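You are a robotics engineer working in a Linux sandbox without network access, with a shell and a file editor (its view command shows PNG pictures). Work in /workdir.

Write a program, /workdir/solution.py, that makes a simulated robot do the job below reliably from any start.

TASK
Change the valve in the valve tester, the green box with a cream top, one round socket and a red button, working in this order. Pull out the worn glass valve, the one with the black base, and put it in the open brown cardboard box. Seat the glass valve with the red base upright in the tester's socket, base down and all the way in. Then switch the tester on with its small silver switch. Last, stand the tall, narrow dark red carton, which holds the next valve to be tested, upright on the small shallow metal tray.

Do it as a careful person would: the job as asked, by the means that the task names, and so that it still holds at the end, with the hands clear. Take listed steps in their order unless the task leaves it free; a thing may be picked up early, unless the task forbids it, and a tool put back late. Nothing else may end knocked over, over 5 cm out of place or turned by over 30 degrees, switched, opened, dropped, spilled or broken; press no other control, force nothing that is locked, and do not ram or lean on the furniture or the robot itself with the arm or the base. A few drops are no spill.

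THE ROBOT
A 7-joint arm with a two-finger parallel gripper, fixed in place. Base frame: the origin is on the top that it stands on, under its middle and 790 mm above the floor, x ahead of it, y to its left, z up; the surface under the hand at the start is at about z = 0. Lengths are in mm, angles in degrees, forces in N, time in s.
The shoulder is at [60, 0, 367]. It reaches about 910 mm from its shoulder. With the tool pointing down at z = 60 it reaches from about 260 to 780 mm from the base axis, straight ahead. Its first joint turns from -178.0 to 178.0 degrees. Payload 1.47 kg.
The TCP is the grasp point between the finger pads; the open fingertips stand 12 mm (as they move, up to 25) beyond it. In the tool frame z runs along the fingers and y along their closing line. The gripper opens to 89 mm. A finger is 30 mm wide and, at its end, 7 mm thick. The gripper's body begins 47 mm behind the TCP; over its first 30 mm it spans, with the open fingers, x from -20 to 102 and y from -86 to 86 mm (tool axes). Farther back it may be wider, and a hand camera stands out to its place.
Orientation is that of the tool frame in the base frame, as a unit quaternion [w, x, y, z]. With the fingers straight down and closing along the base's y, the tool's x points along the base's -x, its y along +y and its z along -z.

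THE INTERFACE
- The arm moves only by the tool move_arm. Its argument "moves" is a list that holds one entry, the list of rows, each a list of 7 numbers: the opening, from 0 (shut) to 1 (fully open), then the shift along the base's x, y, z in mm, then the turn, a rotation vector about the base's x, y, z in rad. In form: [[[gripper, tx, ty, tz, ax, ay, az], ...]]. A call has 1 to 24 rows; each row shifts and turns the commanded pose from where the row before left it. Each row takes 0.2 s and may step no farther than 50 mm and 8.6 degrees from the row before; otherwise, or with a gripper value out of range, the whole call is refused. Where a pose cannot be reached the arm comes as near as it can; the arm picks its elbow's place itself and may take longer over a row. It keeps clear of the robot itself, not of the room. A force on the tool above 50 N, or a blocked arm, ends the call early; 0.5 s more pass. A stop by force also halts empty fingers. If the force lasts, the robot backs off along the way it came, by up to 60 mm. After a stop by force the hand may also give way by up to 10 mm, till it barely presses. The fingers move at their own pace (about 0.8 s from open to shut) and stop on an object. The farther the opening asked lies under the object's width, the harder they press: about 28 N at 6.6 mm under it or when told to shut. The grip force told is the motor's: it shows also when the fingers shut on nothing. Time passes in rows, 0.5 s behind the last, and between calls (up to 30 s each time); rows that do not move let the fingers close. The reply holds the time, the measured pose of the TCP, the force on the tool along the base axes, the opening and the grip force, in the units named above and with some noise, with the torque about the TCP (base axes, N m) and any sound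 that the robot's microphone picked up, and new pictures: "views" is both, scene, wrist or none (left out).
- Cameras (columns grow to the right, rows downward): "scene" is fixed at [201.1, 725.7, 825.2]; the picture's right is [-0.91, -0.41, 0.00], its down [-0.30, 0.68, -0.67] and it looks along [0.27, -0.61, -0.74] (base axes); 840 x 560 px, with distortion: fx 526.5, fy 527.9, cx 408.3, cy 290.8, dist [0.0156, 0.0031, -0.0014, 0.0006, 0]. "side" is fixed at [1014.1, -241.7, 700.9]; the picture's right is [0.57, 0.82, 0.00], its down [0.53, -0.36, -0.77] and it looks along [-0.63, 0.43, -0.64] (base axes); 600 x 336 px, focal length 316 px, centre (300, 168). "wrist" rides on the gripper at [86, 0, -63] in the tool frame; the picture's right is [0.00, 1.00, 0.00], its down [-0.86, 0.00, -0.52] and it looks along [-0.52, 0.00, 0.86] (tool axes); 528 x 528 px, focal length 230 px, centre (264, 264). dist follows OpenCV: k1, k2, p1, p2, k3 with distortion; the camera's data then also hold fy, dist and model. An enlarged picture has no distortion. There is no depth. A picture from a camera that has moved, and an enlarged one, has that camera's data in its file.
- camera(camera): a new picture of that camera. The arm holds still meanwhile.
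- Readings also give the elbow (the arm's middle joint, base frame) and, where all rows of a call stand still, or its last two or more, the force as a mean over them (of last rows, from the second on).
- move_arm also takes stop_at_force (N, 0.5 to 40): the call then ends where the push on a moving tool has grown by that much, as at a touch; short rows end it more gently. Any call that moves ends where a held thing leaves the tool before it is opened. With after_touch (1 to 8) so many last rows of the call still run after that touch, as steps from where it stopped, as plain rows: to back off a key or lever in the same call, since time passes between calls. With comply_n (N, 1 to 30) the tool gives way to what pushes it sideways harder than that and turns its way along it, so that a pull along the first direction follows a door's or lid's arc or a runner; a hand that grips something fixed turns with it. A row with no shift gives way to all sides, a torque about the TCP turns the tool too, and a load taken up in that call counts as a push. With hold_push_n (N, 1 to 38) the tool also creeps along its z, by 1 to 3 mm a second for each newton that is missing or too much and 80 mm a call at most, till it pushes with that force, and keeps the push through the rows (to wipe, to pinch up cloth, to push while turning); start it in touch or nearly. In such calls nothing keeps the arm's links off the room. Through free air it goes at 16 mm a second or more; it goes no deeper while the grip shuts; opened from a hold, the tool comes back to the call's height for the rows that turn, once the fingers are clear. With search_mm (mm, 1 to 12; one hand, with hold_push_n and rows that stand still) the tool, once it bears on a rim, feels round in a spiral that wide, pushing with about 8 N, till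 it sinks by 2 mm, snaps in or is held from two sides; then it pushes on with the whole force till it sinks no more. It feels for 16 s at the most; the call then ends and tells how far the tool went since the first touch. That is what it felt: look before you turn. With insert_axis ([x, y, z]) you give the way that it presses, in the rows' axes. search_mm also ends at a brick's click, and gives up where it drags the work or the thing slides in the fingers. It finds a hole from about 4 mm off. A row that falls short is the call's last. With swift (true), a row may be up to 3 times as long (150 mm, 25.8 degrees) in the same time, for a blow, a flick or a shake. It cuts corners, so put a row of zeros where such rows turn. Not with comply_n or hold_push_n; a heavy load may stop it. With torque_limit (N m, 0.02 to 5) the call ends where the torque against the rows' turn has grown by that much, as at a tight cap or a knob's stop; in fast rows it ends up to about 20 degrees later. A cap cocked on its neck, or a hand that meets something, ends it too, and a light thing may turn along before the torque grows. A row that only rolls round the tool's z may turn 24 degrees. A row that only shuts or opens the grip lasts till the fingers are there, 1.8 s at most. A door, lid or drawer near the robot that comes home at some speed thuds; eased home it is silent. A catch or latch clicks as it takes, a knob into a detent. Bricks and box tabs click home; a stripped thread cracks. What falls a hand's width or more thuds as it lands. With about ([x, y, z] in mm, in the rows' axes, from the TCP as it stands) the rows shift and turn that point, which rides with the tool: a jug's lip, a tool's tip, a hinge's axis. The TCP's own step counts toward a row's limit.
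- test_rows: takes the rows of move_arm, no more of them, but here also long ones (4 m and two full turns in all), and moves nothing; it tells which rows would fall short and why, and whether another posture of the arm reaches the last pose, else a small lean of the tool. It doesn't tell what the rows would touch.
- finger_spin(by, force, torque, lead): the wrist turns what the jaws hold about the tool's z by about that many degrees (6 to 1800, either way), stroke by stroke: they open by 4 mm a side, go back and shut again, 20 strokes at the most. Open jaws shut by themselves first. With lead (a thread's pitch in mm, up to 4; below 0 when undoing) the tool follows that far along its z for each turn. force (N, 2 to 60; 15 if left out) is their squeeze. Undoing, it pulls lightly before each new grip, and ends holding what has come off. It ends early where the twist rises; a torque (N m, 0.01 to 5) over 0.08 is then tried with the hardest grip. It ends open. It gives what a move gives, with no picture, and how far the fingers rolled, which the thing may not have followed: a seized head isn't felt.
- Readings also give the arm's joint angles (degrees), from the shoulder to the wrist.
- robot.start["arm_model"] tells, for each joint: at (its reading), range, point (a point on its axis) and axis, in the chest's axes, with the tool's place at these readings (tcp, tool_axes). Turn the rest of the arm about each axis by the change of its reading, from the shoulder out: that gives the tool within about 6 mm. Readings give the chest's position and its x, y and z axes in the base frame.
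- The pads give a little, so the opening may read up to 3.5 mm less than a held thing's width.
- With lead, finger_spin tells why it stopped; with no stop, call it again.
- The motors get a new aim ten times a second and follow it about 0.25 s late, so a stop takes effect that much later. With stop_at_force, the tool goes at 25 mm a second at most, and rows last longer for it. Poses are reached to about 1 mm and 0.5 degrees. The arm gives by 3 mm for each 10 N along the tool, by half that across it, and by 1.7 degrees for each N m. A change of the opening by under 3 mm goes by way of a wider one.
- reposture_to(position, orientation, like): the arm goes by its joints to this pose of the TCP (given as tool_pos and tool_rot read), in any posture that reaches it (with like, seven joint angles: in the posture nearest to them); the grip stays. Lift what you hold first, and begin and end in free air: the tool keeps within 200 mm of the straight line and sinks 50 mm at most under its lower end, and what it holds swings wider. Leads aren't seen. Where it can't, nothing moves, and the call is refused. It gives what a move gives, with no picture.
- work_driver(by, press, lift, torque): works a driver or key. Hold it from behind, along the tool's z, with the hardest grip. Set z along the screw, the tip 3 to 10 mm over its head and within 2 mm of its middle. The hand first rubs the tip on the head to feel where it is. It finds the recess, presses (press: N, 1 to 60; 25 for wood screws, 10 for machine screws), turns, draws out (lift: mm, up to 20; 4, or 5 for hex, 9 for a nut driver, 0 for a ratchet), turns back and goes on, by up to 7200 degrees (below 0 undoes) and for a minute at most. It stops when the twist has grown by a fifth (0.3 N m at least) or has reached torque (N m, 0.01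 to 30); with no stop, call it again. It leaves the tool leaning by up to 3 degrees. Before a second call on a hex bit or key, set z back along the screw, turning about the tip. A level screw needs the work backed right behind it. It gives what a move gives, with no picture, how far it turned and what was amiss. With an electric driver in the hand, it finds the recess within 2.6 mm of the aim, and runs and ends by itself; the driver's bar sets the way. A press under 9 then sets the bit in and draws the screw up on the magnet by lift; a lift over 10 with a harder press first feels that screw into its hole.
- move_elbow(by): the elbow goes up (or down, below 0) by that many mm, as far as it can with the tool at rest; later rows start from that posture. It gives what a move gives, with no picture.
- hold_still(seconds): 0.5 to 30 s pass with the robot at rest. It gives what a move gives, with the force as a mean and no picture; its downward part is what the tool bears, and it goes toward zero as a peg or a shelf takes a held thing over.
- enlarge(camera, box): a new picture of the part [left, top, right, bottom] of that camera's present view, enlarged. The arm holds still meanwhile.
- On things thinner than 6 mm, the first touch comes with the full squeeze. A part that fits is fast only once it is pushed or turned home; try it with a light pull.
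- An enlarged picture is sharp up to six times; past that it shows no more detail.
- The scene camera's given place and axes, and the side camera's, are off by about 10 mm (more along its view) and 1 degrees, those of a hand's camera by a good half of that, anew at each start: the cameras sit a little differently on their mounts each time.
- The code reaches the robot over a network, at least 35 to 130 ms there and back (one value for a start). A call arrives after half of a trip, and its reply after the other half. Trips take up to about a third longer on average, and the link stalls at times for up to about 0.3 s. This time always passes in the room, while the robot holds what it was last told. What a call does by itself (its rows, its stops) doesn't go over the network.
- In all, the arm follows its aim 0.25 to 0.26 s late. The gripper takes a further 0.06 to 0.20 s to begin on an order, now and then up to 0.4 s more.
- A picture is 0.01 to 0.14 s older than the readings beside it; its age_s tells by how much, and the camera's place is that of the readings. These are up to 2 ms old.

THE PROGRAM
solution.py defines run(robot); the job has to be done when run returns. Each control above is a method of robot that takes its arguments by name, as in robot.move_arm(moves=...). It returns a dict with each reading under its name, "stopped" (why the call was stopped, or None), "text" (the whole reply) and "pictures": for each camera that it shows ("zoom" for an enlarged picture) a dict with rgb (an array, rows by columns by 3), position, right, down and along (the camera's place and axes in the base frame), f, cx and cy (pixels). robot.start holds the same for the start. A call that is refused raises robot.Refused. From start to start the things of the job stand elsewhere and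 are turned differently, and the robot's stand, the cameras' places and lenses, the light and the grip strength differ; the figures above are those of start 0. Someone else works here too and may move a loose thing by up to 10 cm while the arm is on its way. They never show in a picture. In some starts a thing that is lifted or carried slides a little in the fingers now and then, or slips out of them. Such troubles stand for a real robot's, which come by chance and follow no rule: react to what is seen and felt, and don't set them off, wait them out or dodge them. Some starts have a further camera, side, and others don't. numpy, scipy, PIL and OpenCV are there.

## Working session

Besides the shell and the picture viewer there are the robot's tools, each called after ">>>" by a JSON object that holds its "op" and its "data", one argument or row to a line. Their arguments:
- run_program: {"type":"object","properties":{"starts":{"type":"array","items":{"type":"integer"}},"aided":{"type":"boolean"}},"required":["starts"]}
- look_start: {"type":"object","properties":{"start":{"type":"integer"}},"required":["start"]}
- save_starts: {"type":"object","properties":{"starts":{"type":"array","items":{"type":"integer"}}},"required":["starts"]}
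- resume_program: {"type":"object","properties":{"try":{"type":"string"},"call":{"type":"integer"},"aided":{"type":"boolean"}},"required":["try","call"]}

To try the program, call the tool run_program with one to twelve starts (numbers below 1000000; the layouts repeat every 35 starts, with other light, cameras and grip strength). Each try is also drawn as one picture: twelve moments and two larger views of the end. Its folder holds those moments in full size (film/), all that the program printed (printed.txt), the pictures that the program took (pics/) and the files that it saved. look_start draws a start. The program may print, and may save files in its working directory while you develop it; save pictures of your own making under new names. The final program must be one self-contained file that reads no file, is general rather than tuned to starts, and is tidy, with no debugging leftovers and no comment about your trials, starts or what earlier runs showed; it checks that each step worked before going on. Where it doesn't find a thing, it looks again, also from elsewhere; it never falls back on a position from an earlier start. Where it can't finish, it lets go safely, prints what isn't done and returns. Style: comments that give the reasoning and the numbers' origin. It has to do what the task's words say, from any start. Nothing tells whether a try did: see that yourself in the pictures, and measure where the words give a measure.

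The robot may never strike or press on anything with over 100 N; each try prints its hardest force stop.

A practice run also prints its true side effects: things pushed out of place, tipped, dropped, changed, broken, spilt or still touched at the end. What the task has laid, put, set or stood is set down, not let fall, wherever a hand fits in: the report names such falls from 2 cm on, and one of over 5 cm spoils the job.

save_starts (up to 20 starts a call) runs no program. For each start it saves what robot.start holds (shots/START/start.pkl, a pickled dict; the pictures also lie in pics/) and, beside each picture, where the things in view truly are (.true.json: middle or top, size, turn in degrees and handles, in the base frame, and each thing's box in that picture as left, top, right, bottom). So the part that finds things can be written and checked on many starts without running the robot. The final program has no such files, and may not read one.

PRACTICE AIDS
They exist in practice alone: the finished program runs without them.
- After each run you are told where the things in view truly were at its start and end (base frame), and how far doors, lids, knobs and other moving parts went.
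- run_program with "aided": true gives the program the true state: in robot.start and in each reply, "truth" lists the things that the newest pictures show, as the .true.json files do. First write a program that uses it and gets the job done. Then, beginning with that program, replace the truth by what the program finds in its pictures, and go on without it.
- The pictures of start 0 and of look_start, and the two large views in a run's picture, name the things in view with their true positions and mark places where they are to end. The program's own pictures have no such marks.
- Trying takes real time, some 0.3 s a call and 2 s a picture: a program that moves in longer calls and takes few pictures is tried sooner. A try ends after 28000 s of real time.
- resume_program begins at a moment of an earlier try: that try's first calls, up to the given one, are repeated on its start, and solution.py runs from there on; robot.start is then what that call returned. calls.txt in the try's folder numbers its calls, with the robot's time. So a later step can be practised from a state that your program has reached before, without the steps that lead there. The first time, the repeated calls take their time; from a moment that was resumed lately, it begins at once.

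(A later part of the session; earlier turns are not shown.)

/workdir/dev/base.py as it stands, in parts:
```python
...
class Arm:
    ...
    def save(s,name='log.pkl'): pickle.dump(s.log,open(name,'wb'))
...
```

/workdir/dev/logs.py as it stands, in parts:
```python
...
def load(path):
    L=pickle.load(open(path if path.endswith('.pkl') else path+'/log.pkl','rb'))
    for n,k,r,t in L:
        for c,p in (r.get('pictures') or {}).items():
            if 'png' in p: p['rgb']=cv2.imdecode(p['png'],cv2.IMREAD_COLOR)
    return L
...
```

>>> {"op": "run_program", "data": {
  "starts": [293,296,299,302,311,314]
}}

```text
start 293: the program ran to its end; ended at 199 s after 117 calls; force stops 0; side effects: none; picture: runs/038_start293/film.png
truly, at the start (base frame, mm): power valve middle [732.0, -53.0, 105.0], turned -45.0 degrees; mailing carton middle [425.0, 452.0, 50.0], turned -175.0 degrees; power valve middle [581.0, 249.0, 41.0], turned -104.0 degrees; valve tester socket top [732.0, -53.0, 63.0], turned -135.0 degrees; valve tester power switch middle [753.0, 68.0, 72.0], turned to -0.0 degrees (shut 0.0, open 50.0); boxed power valve middle [558.0, 62.0, 48.0], turned -46.0 degrees; parts tray middle [691.0, 161.0, 7.0], turned -42.0 degrees; metronome pendulum catch middle [446.0, 148.0, 202.0], turned to -0.0 degrees (shut 0.0, open 70.0); soldering station power switch middle [577.0, -155.0, 64.0], turned to -0.0 degrees (shut 0.0, open 50.0); soldering station heat knob middle [527.0, -209.0, 62.0], turned to 0.0 degrees (shut 0.0, open 270.0); soldering iron middle [412.0, 13.0, 43.0], turned -135.0 degrees; metronome pendulum middle [440.0, 154.0, 131.0], turned to 0.0 degrees (shut -28.0, open 28.0); solder wire dispenser middle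 [371.0, -102.0, 31.0], turned -135.0 degrees; fume extractor fan wheel middle [432.0, -346.0, 115.0], turned to 0.0 degrees (shut 0.0, open 360.0); jack plug with its wire hooked on middle [235.0, -128.0, 88.0], turned -135.0 degrees; metronome winding key middle [424.0, 71.0, 40.0], turned to -0.0 degrees (shut 0.0, open 360.0)
truly, at the end (base frame, mm): power valve middle [421.0, 448.0, 47.0], turned 51.0 degrees; mailing carton middle [425.0, 452.0, 50.0], turned -175.0 degrees; power valve middle [733.0, -53.0, 105.0], turned -174.0 degrees; valve tester socket top [732.0, -53.0, 63.0], turned -135.0 degrees; valve tester power switch middle [760.0, 60.0, 72.0], turned to 50.0 degrees (shut 0.0, open 50.0); boxed power valve middle [691.0, 161.0, 50.0], turned 44.0 degrees; parts tray middle [691.0, 161.0, 7.0], turned -42.0 degrees; metronome pendulum catch middle [446.0, 148.0, 202.0], turned to -0.0 degrees (shut 0.0, open 70.0); metronome pendulum middle [440.0, 154.0, 131.0], turned to 0.0 degrees (shut -28.0, open 28.0); metronome middle [471.0, 123.0, 105.0], turned -135.0 degrees; metronome winding key middle [424.0, 71.0, 40.0], turned to -0.0 degrees (shut 0.0, open 360.0); soldering iron middle [412.0, 13.0, 43.0], turned -135.0 degrees; valve tester test button middle [714.0, 36.0, 63.0], slid to -0.0 (shut 0.0, open 2.0); radio microphone pack middle [650.0, 290.0, 28.0], turned -135.0 degrees; battery meter test button middle [724.0, 229.0, 29.0], slid to -0.0 (shut 0.0, open 2.0); radio microphone pack middle [597.0, 343.0, 28.0], turned -135.0 degrees
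truly, parts that move: valve tester power switch turns from 0 (shut) to 50 (open) degrees: -0 at the start, -0 to 50 on the way, 50 at the end; metronome pendulum catch turns from 0 (shut) to 70 (open) degrees: -0 at the start, -0 to -0 on the way, -0 at the end; soldering station power switch turns from 0 (shut) to 50 (open) degrees: -0 at the start, -0 to -0 on the way, -0 at the end; soldering station heat knob turns from 0 (shut) to 270 (open) degrees: 0 at the start, 0 to 0 on the way, 0 at the end; metronome pendulum turns from -28 (shut) to 28 (open) degrees: 0 at the start, 0 to 0 on the way, 0 at the end; fume extractor fan wheel turns from 0 (shut) to 360 (open) degrees: 0 at the start, 0 to 0 on the way, 0 at the end; metronome winding key turns from 0 (shut) to 360 (open) degrees: -0 at the start, -0 to -0 on the way, -0 at the end; valve tester test button slides from 0 (shut) to 2 (open) mm: -0 at the start, -0 to -0 on the way, -0 at the end
All steps are done.

start 296: the program ran to its end; ended at 194 s after 123 calls; force stops 0; side effects: none; picture: runs/038_start296/film.png
truly, at the start (base frame, mm): power valve middle [697.0, -88.0, 105.0], turned -45.0 degrees; mailing carton middle [361.0, 321.0, 50.0], turned -125.0 degrees; power valve middle [532.0, 42.0, 41.0], turned 18.0 degrees; valve tester socket top [697.0, -88.0, 63.0], turned -135.0 degrees; valve tester power switch middle [717.0, 32.0, 72.0], turned to -0.0 degrees (shut 0.0, open 50.0); boxed power valve middle [532.0, 137.0, 48.0], turned -51.0 degrees; parts tray middle [628.0, 102.0, 7.0], turned 122.0 degrees; metronome pendulum catch middle [410.0, 113.0, 202.0], turned to -0.0 degrees (shut 0.0, open 70.0); metronome pendulum middle [405.0, 118.0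, 131.0], turned to 0.0 degrees (shut -28.0, open 28.0); metronome middle [436.0, 88.0, 105.0], turned -135.0 degrees; radio microphone pack middle [562.0, 308.0, 28.0], turned -135.0 degrees; radio microphone pack middle [612.0, 357.0, 28.0], turned -135.0 degrees; metronome winding key middle [389.0, 35.0, 40.0], turned to -0.0 degrees (shut 0.0, open 360.0); radio microphone pack middle [615.0, 255.0, 28.0], turned -135.0 degrees
truly, at the end (base frame, mm): power valve middle [362.0, 315.0, 47.0], turned -41.0 degrees; mailing carton middle [361.0, 321.0, 50.0], turned -125.0 degrees; power valve middle [698.0, -87.0, 105.0], turned -74.0 degrees; valve tester socket top [697.0, -88.0, 63.0], turned -135.0 degrees; valve tester power switch middle [725.0, 25.0, 72.0], turned to 50.0 degrees (shut 0.0, open 50.0); boxed power valve middle [628.0, 103.0, 50.0], turned -60.0 degrees; parts tray middle [628.0, 102.0, 7.0], turned 122.0 degrees; metronome pendulum catch middle [410.0, 113.0, 202.0], turned to -0.0 degrees (shut 0.0, open 70.0); metronome pendulum middle [405.0, 118.0, 131.0], turned to 0.0 degrees (shut -28.0, open 28.0); metronome middle [436.0, 88.0, 105.0], turned -135.0 degrees; valve tester test button middle [679.0, 0.0, 63.0], slid to -0.0 (shut 0.0, open 2.0); radio microphone pack middle [615.0, 255.0, 28.0], turned -135.0 degrees; metronome winding key middle [389.0, 35.0, 40.0], turned to -0.0 degrees (shut 0.0, open 360.0); battery meter test button middle [689.0, 194.0, 29.0], slid to -0.0 (shut 0.0, open 2.0); radio microphone pack middle [562.0, 308.0, 28.0], turned -135.0 degrees; soldering iron middle [377.0, -23.0, 43.0], turned -135.0 degrees
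truly, parts that move: valve tester power switch turns from 0 (shut) to 50 (open) degrees: -0 at the start, -0 to 50 on the way, 50 at the end; metronome pendulum catch turns from 0 (shut) to 70 (open) degrees: -0 at the start, -0 to -0 on the way, -0 at the end; metronome pendulum turns from -28 (shut) to 28 (open) degrees: 0 at the start, 0 to 0 on the way, 0 at the end; metronome winding key turns from 0 (shut) to 360 (open) degrees: -0 at the start, -0 to -0 on the way, -0 at the end; soldering station power switch turns from 0 (shut) to 50 (open) degrees: -0 at the start, -0 to -0 on the way, -0 at the end; soldering station heat knob turns from 0 (shut) to 270 (open) degrees: 0 at the start, 0 to 0 on the way, 0 at the end; valve tester test button slides from 0 (shut) to 2 (open) mm: -0 at the start, -0 to -0 on the way, -0 at the end; battery meter test button slides from 0 (shut) to 2 (open) mm: -0 at the start, -0 to -0 on the way, -0 at the end
All steps are done.

start 299: the program ran to its end; ended at 195 s after 125 calls; force stops 0; side effects: none; picture: runs/038_start299/film.png
truly, at the start (base frame, mm): power valve middle [769.0, -51.0, 101.0], turned 10.0 degrees; mailing carton middle [382.0, 464.0, 50.0], turned 49.0 degrees; power valve middle [621.0, 109.0, 41.0], turned -92.0 degrees; valve tester socket top [732.0, -53.0, 63.0], turned -135.0 degrees; valve tester power switch middle [753.0, 68.0, 72.0], turned to -0.0 degrees (shut 0.0, open 50.0); boxed power valve middle [444.0, 265.0, 48.0], turned -79.0 degrees; parts tray middle [691.0, 161.0, 7.0], turned -42.0 degrees; fume extractor fan wheel middle [432.0, -346.0, 115.0], turned to 0.0 degrees (shut 0.0, open 360.0); soldering station heat knob middle [527.0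, -209.0, 62.0], turned to 0.0 degrees (shut 0.0, open 270.0); soldering station power switch middle [577.0, -155.0, 64.0], turned to -0.0 degrees (shut 0.0, open 50.0); solder wire dispenser middle [371.0, -102.0, 31.0], turned -135.0 degrees; fume extractor middle [431.0, -346.0, 101.0], turned -135.0 degrees; jack plug with its wire hooked on middle [235.0, -128.0, 88.0], turned -135.0 degrees; soldering iron middle [412.0, 13.0, 43.0], turned -135.0 degrees; fume extractor power switch middle [423.0, -274.0, 17.0], turned to -0.0 degrees (shut 0.0, open 50.0); soldering station middle [566.0, -212.0, 48.0], turned -135.0 degrees
truly, at the end (base frame, mm): power valve middle [366.0, 469.0, 47.0], turned 101.0 degrees; mailing carton middle [382.0, 464.0, 50.0], turned 49.0 degrees; power valve middle [733.0, -52.0, 105.0], turned -108.0 degrees; valve tester socket top [732.0, -53.0, 63.0], turned -135.0 degrees; valve tester power switch middle [760.0, 60.0, 72.0], turned to 50.0 degrees (shut 0.0, open 50.0); boxed power valve middle [691.0, 161.0, 50.0], turned -136.0 degrees; parts tray middle [691.0, 161.0, 7.0], turned -42.0 degrees; metronome pendulum catch middle [446.0, 148.0, 202.0], turned to -0.0 degrees (shut 0.0, open 70.0); metronome pendulum middle [440.0, 154.0, 131.0], turned to 0.0 degrees (shut -28.0, open 28.0); metronome middle [471.0, 123.0, 105.0], turned -135.0 degrees; metronome winding key middle [424.0, 71.0, 40.0], turned to -0.0 degrees (shut 0.0, open 360.0); valve tester test button middle [714.0, 36.0, 63.0], slid to -0.0 (shut 0.0, open 2.0); soldering iron middle [412.0, 13.0, 43.0], turned -135.0 degrees; radio microphone pack middle [650.0, 290.0, 28.0], turned -135.0 degrees; battery meter test button middle [724.0, 229.0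, 29.0], slid to -0.0 (shut 0.0, open 2.0); radio microphone pack middle [597.0, 343.0, 28.0], turned -135.0 degrees
truly, parts that move: valve tester power switch turns from 0 (shut) to 50 (open) degrees: -0 at the start, -0 to 50 on the way, 50 at the end; fume extractor fan wheel turns from 0 (shut) to 360 (open) degrees: 0 at the start, 0 to 0 on the way, 0 at the end; soldering station heat knob turns from 0 (shut) to 270 (open) degrees: 0 at the start, 0 to 0 on the way, 0 at the end; soldering station power switch turns from 0 (shut) to 50 (open) degrees: -0 at the start, -0 to -0 on the way, -0 at the end; fume extractor power switch turns from 0 (shut) to 50 (open) degrees: -0 at the start, -0 to -0 on the way, -0 at the end; metronome pendulum catch turns from 0 (shut) to 70 (open) degrees: -0 at the start, -0 to -0 on the way, -0 at the end; metronome pendulum turns from -28 (shut) to 28 (open) degrees: 0 at the start, 0 to 0 on the way, 0 at the end; metronome winding key turns from 0 (shut) to 360 (open) degrees: -0 at the start, -0 to -0 on the way, -0 at the end
All steps are done.

start 302: the program ran to its end; ended at 194 s after 118 calls; force stops 0; side effects: none; picture: runs/038_start302/film.png
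truly, at the start (base frame, mm): power valve middle [697.0, -88.0, 105.0], turned -45.0 degrees; mailing carton middle [383.0, 472.0, 50.0], turned -138.0 degrees; power valve middle [413.0, 212.0, 41.0], turned -6.0 degrees; valve tester socket top [697.0, -88.0, 63.0], turned -135.0 degrees; valve tester power switch middle [717.0, 32.0, 72.0], turned to -0.0 degrees (shut 0.0, open 50.0); boxed power valve middle [531.0, 7.0, 48.0], turned -109.0 degrees; parts tray middle [629.0, 103.0, 7.0], turned 130.0 degrees; fume extractor fan wheel middle [396.0, -382.0, 115.0], turned to 0.0 degrees (shut 0.0, open 360.0); soldering station heat knob middle [492.0, -244.0, 62.0], turned to 0.0 degrees (shut 0.0, open 270.0); fume extractor middle [396.0, -382.0, 101.0], turned -135.0 degrees; jack plug with its wire hooked on middle [200.0, -163.0, 88.0], turned -135.0 degrees; solder wire dispenser middle [336.0, -138.0, 31.0], turned -135.0 degrees; spring vice sprung jaw middle [183.0, -171.0, 77.0], slid to 0.5 (shut 0.0, open 16.0); fume extractor power switch middle [388.0, -310.0, 17.0], turned to -0.0 degrees (shut 0.0, open 50.0); soldering station power switch middle [541.0, -190.0, 64.0], turned to -0.0 degrees (shut 0.0, open 50.0); cable tag printer power switch middle [246.0, -446.0, 87.0], turned to -0.0 degrees (shut 0.0, open 50.0)
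truly, at the end (base frame, mm): power valve middle [379.0, 473.0, 47.0], turned 78.0 degrees; mailing carton middle [383.0, 473.0, 50.0], turned -138.0 degrees; power valve middle [699.0, -88.0, 105.0], turned 25.0 degrees; valve tester socket top [697.0, -88.0, 63.0], turned -135.0 degrees; valve tester power switch middle [725.0, 25.0, 72.0], turned to 50.0 degrees (shut 0.0, open 50.0); boxed power valve middle [630.0, 104.0, 50.0], turned -50.0 degrees; parts tray middle [629.0, 103.0, 7.0], turned 130.0 degrees; metronome pendulum catch middle [410.0, 113.0, 202.0], turned to -0.0 degrees (shut 0.0, open 70.0); metronome pendulum middle [405.0, 118.0, 131.0], turned to 0.0 degrees (shut -28.0, open 28.0); metronome middle [436.0, 88.0, 105.0], turned -135.0 degrees; valve tester test button middle [679.0, 0.0, 63.0], slid to -0.0 (shut 0.0, open 2.0); radio microphone pack middle [615.0, 255.0, 28.0], turned -135.0 degrees; metronome winding key middle [389.0, 35.0, 40.0], turned to -0.0 degrees (shut 0.0, open 360.0); battery meter test button middle [689.0, 194.0, 29.0], slid to -0.0 (shut 0.0, open 2.0); radio microphone pack middle [562.0, 308.0, 28.0], turned -135.0 degrees; soldering iron middle [377.0, -23.0, 43.0], turned -135.0 degrees
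truly, parts that move: valve tester power switch turns from 0 (shut) to 50 (open) degrees: -0 at the start, -0 to 50 on the way, 50 at the end; fume extractor fan wheel turns from 0 (shut) to 360 (open) degrees: 0 at the start, 0 to 0 on the way, 0 at the end; soldering station heat knob turns from 0 (shut) to 270 (open) degrees: 0 at the start, 0 to 0 on the way, 0 at the end; spring vice sprung jaw slides from 0 (shut) to 16 (open) mm: 0.5 at the start, 0.5 to 0.5 on the way, 0.5 at the end; fume extractor power switch turns from 0 (shut) to 50 (open) degrees: -0 at the start, -0 to -0 on the way, -0 at the end; soldering station power switch turns from 0 (shut) to 50 (open) degrees: -0 at the start, -0 to -0 on the way, -0 at the end; cable tag printer power switch turns from 0 (shut) to 50 (open) degrees: -0 at the start, -0 to -0 on the way, -0 at the end; metronome pendulum catch turns from 0 (shut) to 70 (open) degrees: -0 at the start, -0 to -0 on the way, -0 at the end
All steps are done.

start 311: the program ran to its end; ended at 211 s after 127 calls; force stops 0; side effects: none; picture: runs/038_start311/film.png
truly, at the start (base frame, mm): power valve middle [697.0, -88.0, 105.0], turned -45.0 degrees; mailing carton middle [530.0, 564.0, 50.0], turned -9.0 degrees; power valve middle [303.0, 248.0, 41.0], turned 14.0 degrees; valve tester socket top [697.0, -88.0, 63.0], turned -135.0 degrees; valve tester power switch middle [717.0, 32.0, 72.0], turned to -0.0 degrees (shut 0.0, open 50.0); boxed power valve middle [411.0, 217.0, 48.0], turned 175.0 degrees; parts tray middle [552.0, 17.0, 7.0], turned -61.0 degrees; metronome pendulum catch middle [410.0, 113.0, 202.0], turned to -0.0 degrees (shut 0.0, open 70.0); metronome pendulum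 middle [405.0, 118.0, 131.0], turned to 0.0 degrees (shut -28.0, open 28.0); soldering iron middle [377.0, -23.0, 43.0], turned -135.0 degrees; soldering station power switch middle [541.0, -190.0, 64.0], turned to -0.0 degrees (shut 0.0, open 50.0); metronome middle [436.0, 88.0, 105.0], turned -135.0 degrees; soldering station heat knob middle [492.0, -244.0, 62.0], turned to 0.0 degrees (shut 0.0, open 270.0); metronome winding key middle [389.0, 35.0, 40.0], turned to -0.0 degrees (shut 0.0, open 360.0); solder wire dispenser middle [336.0, -138.0, 31.0], turned -135.0 degrees; soldering iron cord middle [545.0, -112.0, 11.0]
truly, at the end (base frame, mm): power valve middle [535.0, 565.0, 47.0], turned 43.0 degrees; mailing carton middle [530.0, 564.0, 50.0], turned -9.0 degrees; power valve middle [697.0, -88.0, 105.0], turned -70.0 degrees; valve tester socket top [697.0, -88.0, 63.0], turned -135.0 degrees; valve tester power switch middle [725.0, 25.0, 72.0], turned to 50.0 degrees (shut 0.0, open 50.0); boxed power valve middle [551.0, 18.0, 50.0], turned 122.0 degrees; parts tray middle [552.0, 17.0, 7.0], turned -61.0 degrees; metronome pendulum catch middle [410.0, 113.0, 202.0], turned to -0.0 degrees (shut 0.0, open 70.0); metronome pendulum middle [405.0, 118.0, 131.0], turned to 0.0 degrees (shut -28.0, open 28.0); metronome middle [436.0, 88.0, 105.0], turned -135.0 degrees; valve tester test button middle [679.0, 0.0, 63.0], slid to -0.0 (shut 0.0, open 2.0); radio microphone pack middle [615.0, 255.0, 28.0], turned -135.0 degrees; metronome winding key middle [389.0, 35.0, 40.0], turned to -0.0 degrees (shut 0.0, open 360.0); battery meter test button middle [689.0, 194.0, 29.0], slid to -0.0 (shut 0.0, open 2.0); radio microphone pack middle [562.0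, 308.0, 28.0], turned -135.0 degrees; soldering iron middle [377.0, -23.0, 43.0], turned -135.0 degrees
truly, parts that move: valve tester power switch turns from 0 (shut) to 50 (open) degrees: -0 at the start, -0 to 50 on the way, 50 at the end; metronome pendulum catch turns from 0 (shut) to 70 (open) degrees: -0 at the start, -0 to -0 on the way, -0 at the end; metronome pendulum turns from -28 (shut) to 28 (open) degrees: 0 at the start, 0 to 0 on the way, 0 at the end; soldering station power switch turns from 0 (shut) to 50 (open) degrees: -0 at the start, -0 to -0 on the way, -0 at the end; soldering station heat knob turns from 0 (shut) to 270 (open) degrees: 0 at the start, 0 to 0 on the way, 0 at the end; metronome winding key turns from 0 (shut) to 360 (open) degrees: -0 at the start, -0 to -0 on the way, -0 at the end; valve tester test button slides from 0 (shut) to 2 (open) mm: -0 at the start, -0 to -0 on the way, -0 at the end; battery meter test button slides from 0 (shut) to 2 (open) mm: -0 at the start, -0 to -0 on the way, -0 at the end
All steps are done.

start 314: the program ran to its end; ended at 202 s after 119 calls; force stops 0; side effects: none; picture: runs/038_start314/film.png
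truly, at the start (base frame, mm): power valve middle [699.0, -125.0, 101.0], turned -155.0 degrees; mailing carton middle [359.0, 410.0, 50.0], turned -103.0 degrees; power valve middle [350.0, 147.0, 41.0], turned -138.0 degrees; valve tester socket top [697.0, -88.0, 63.0], turned -135.0 degrees; valve tester power switch middle [717.0, 32.0, 72.0], turned to -0.0 degrees (shut 0.0, open 50.0); boxed power valve middle [492.0, 176.0, 48.0], turned 127.0 degrees; parts tray middle [611.0, 103.0, 7.0], turned 129.0 degrees; soldering station power switch middle [541.0, -190.0, 64.0], turned to -0.0 degrees (shut 0.0, open 50.0); soldering station heat knob middle [492.0, -244.0, 62.0], turned to 0.0 degrees (shut 0.0, open 270.0); metronome pendulum catch middle [410.0, 113.0, 202.0], turned to -0.0 degrees (shut 0.0, open 70.0); soldering iron middle [377.0, -23.0, 43.0], turned -135.0 degrees; fume extractor fan wheel middle [396.0, -382.0, 115.0], turned to 0.0 degrees (shut 0.0, open 360.0); solder wire dispenser middle [336.0, -138.0, 31.0], turned -135.0 degrees; soldering station middle [530.0, -247.0, 48.0], turned -135.0 degrees; metronome pendulum middle [405.0, 118.0, 131.0], turned to 0.0 degrees (shut -28.0, open 28.0); soldering iron cord middle [545.0, -112.0, 11.0]
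truly, at the end (base frame, mm): power valve middle [373.0, 402.0, 47.0], turned -32.0 degrees; mailing carton middle [359.0, 410.0, 50.0], turned -103.0 degrees; power valve middle [696.0, -87.0, 105.0], turned -123.0 degrees; valve tester socket top [697.0, -88.0, 63.0], turned -135.0 degrees; valve tester power switch middle [725.0, 25.0, 72.0], turned to 50.0 degrees (shut 0.0, open 50.0); boxed power valve middle [610.0, 103.0, 50.0], turned 130.0 degrees; parts tray middle [611.0, 104.0, 7.0], turned 129.0 degrees; metronome pendulum catch middle [410.0, 113.0, 202.0], turned to -0.0 degrees (shut 0.0, open 70.0); metronome pendulum middle [405.0, 118.0, 131.0], turned to 0.0 degrees (shut -28.0, open 28.0); metronome middle [436.0, 88.0, 105.0], turned -135.0 degrees; valve tester test button middle [679.0, 0.0, 63.0], slid to -0.0 (shut 0.0, open 2.0); radio microphone pack middle [615.0, 255.0, 28.0], turned -135.0 degrees; metronome winding key middle [389.0, 35.0, 40.0], turned to -0.0 degrees (shut 0.0, open 360.0); battery meter test button middle [689.0, 194.0, 29.0], slid to -0.0 (shut 0.0, open 2.0); radio microphone pack middle [562.0, 308.0, 28.0], turned -135.0 degrees; soldering iron middle [377.0, -23.0, 43.0], turned -135.0 degrees
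truly, parts that move: valve tester power switch turns from 0 (shut) to 50 (open) degrees: -0 at the start, -0 to 50 on the way, 50 at the end; soldering station power switch turns from 0 (shut) to 50 (open) degrees: -0 at the start, -0 to -0 on the way, -0 at the end; soldering station heat knob turns from 0 (shut) to 270 (open) degrees: 0 at the start, 0 to 0 on the way, 0 at the end; metronome pendulum catch turns from 0 (shut) to 70 (open) degrees: -0 at the start, -0 to -0 on the way, -0 at the end; fume extractor fan wheel turns from 0 (shut) to 360 (open) degrees: 0 at the start, 0 to 0 on the way, 0 at the end; metronome pendulum turns from -28 (shut) to 28 (open) degrees: 0 at the start, 0 to 0 on the way, 0 at the end; metronome winding key turns from 0 (shut) to 360 (open) degrees: -0 at the start, -0 to -0 on the way, -0 at the end; valve tester test button slides from 0 (shut) to 2 (open) mm: -0 at the start, -0 to -0 on the way, -0 at the end
All steps are done.
```

```bash
cd /workdir; python3 - <<'EOF'
import json, numpy as np
from PIL import Image, ImageDraw
ims=[]
for n in ('043','059'):
    im=Image.open(f'runs/037_start308/pics/{n}_zoom.png').convert('RGB'); c=json.load(open(f'runs/037_start308/pics/{n}_zoom.json'))
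    c=c.get('camera',c)
    d=ImageDraw.Draw(im)
    for z in (80,):
        for a in range(0,360,15):
            p=np.array([805+15.4*np.cos(np.radians(a)),-16+15.4*np.sin(np.radians(a)),z])-np.array(c['position'])
            u=c['cx']+c['f']*(p@c['right'])/(p@c['along']); v=c['cy']+c['f']*(p@c['down'])/(p@c['along'])
            d.ellipse([u-2,v-2,u+2,v+2],fill=(0,255,0))
    ims.append(im.resize((500,500)))
out=Image.new('RGB',(1000,500)); [out.paste(im,(500*i,0)) for i,im in enumerate(ims)]; out.save('tmp/w308.png')
EOF
md5sum solution.py runs/037_start*/solution.py runs/038_start*/solution.py | cut -c1-32 | sort | uniq -c
```

```text
     13 4facf06c5cebb9a1ea3b1aa58036a0e6
```

View /workdir/tmp/w308.png

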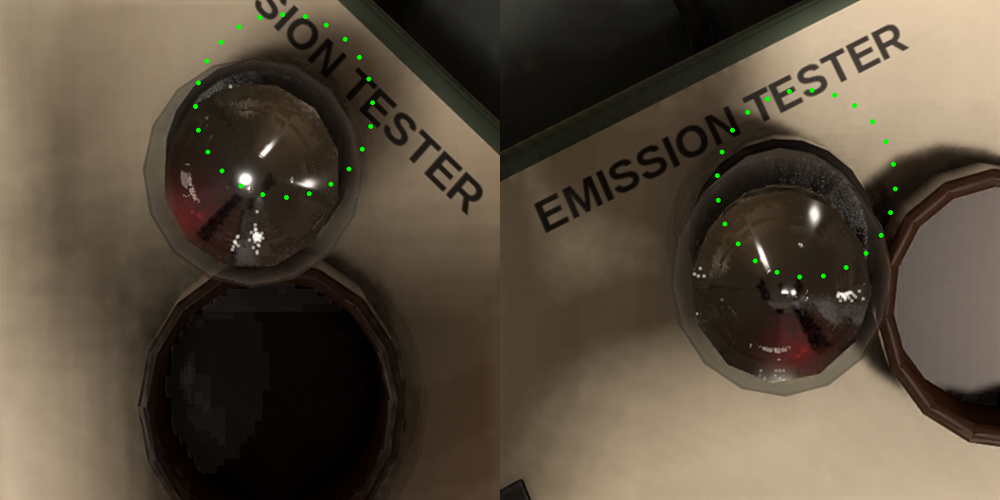

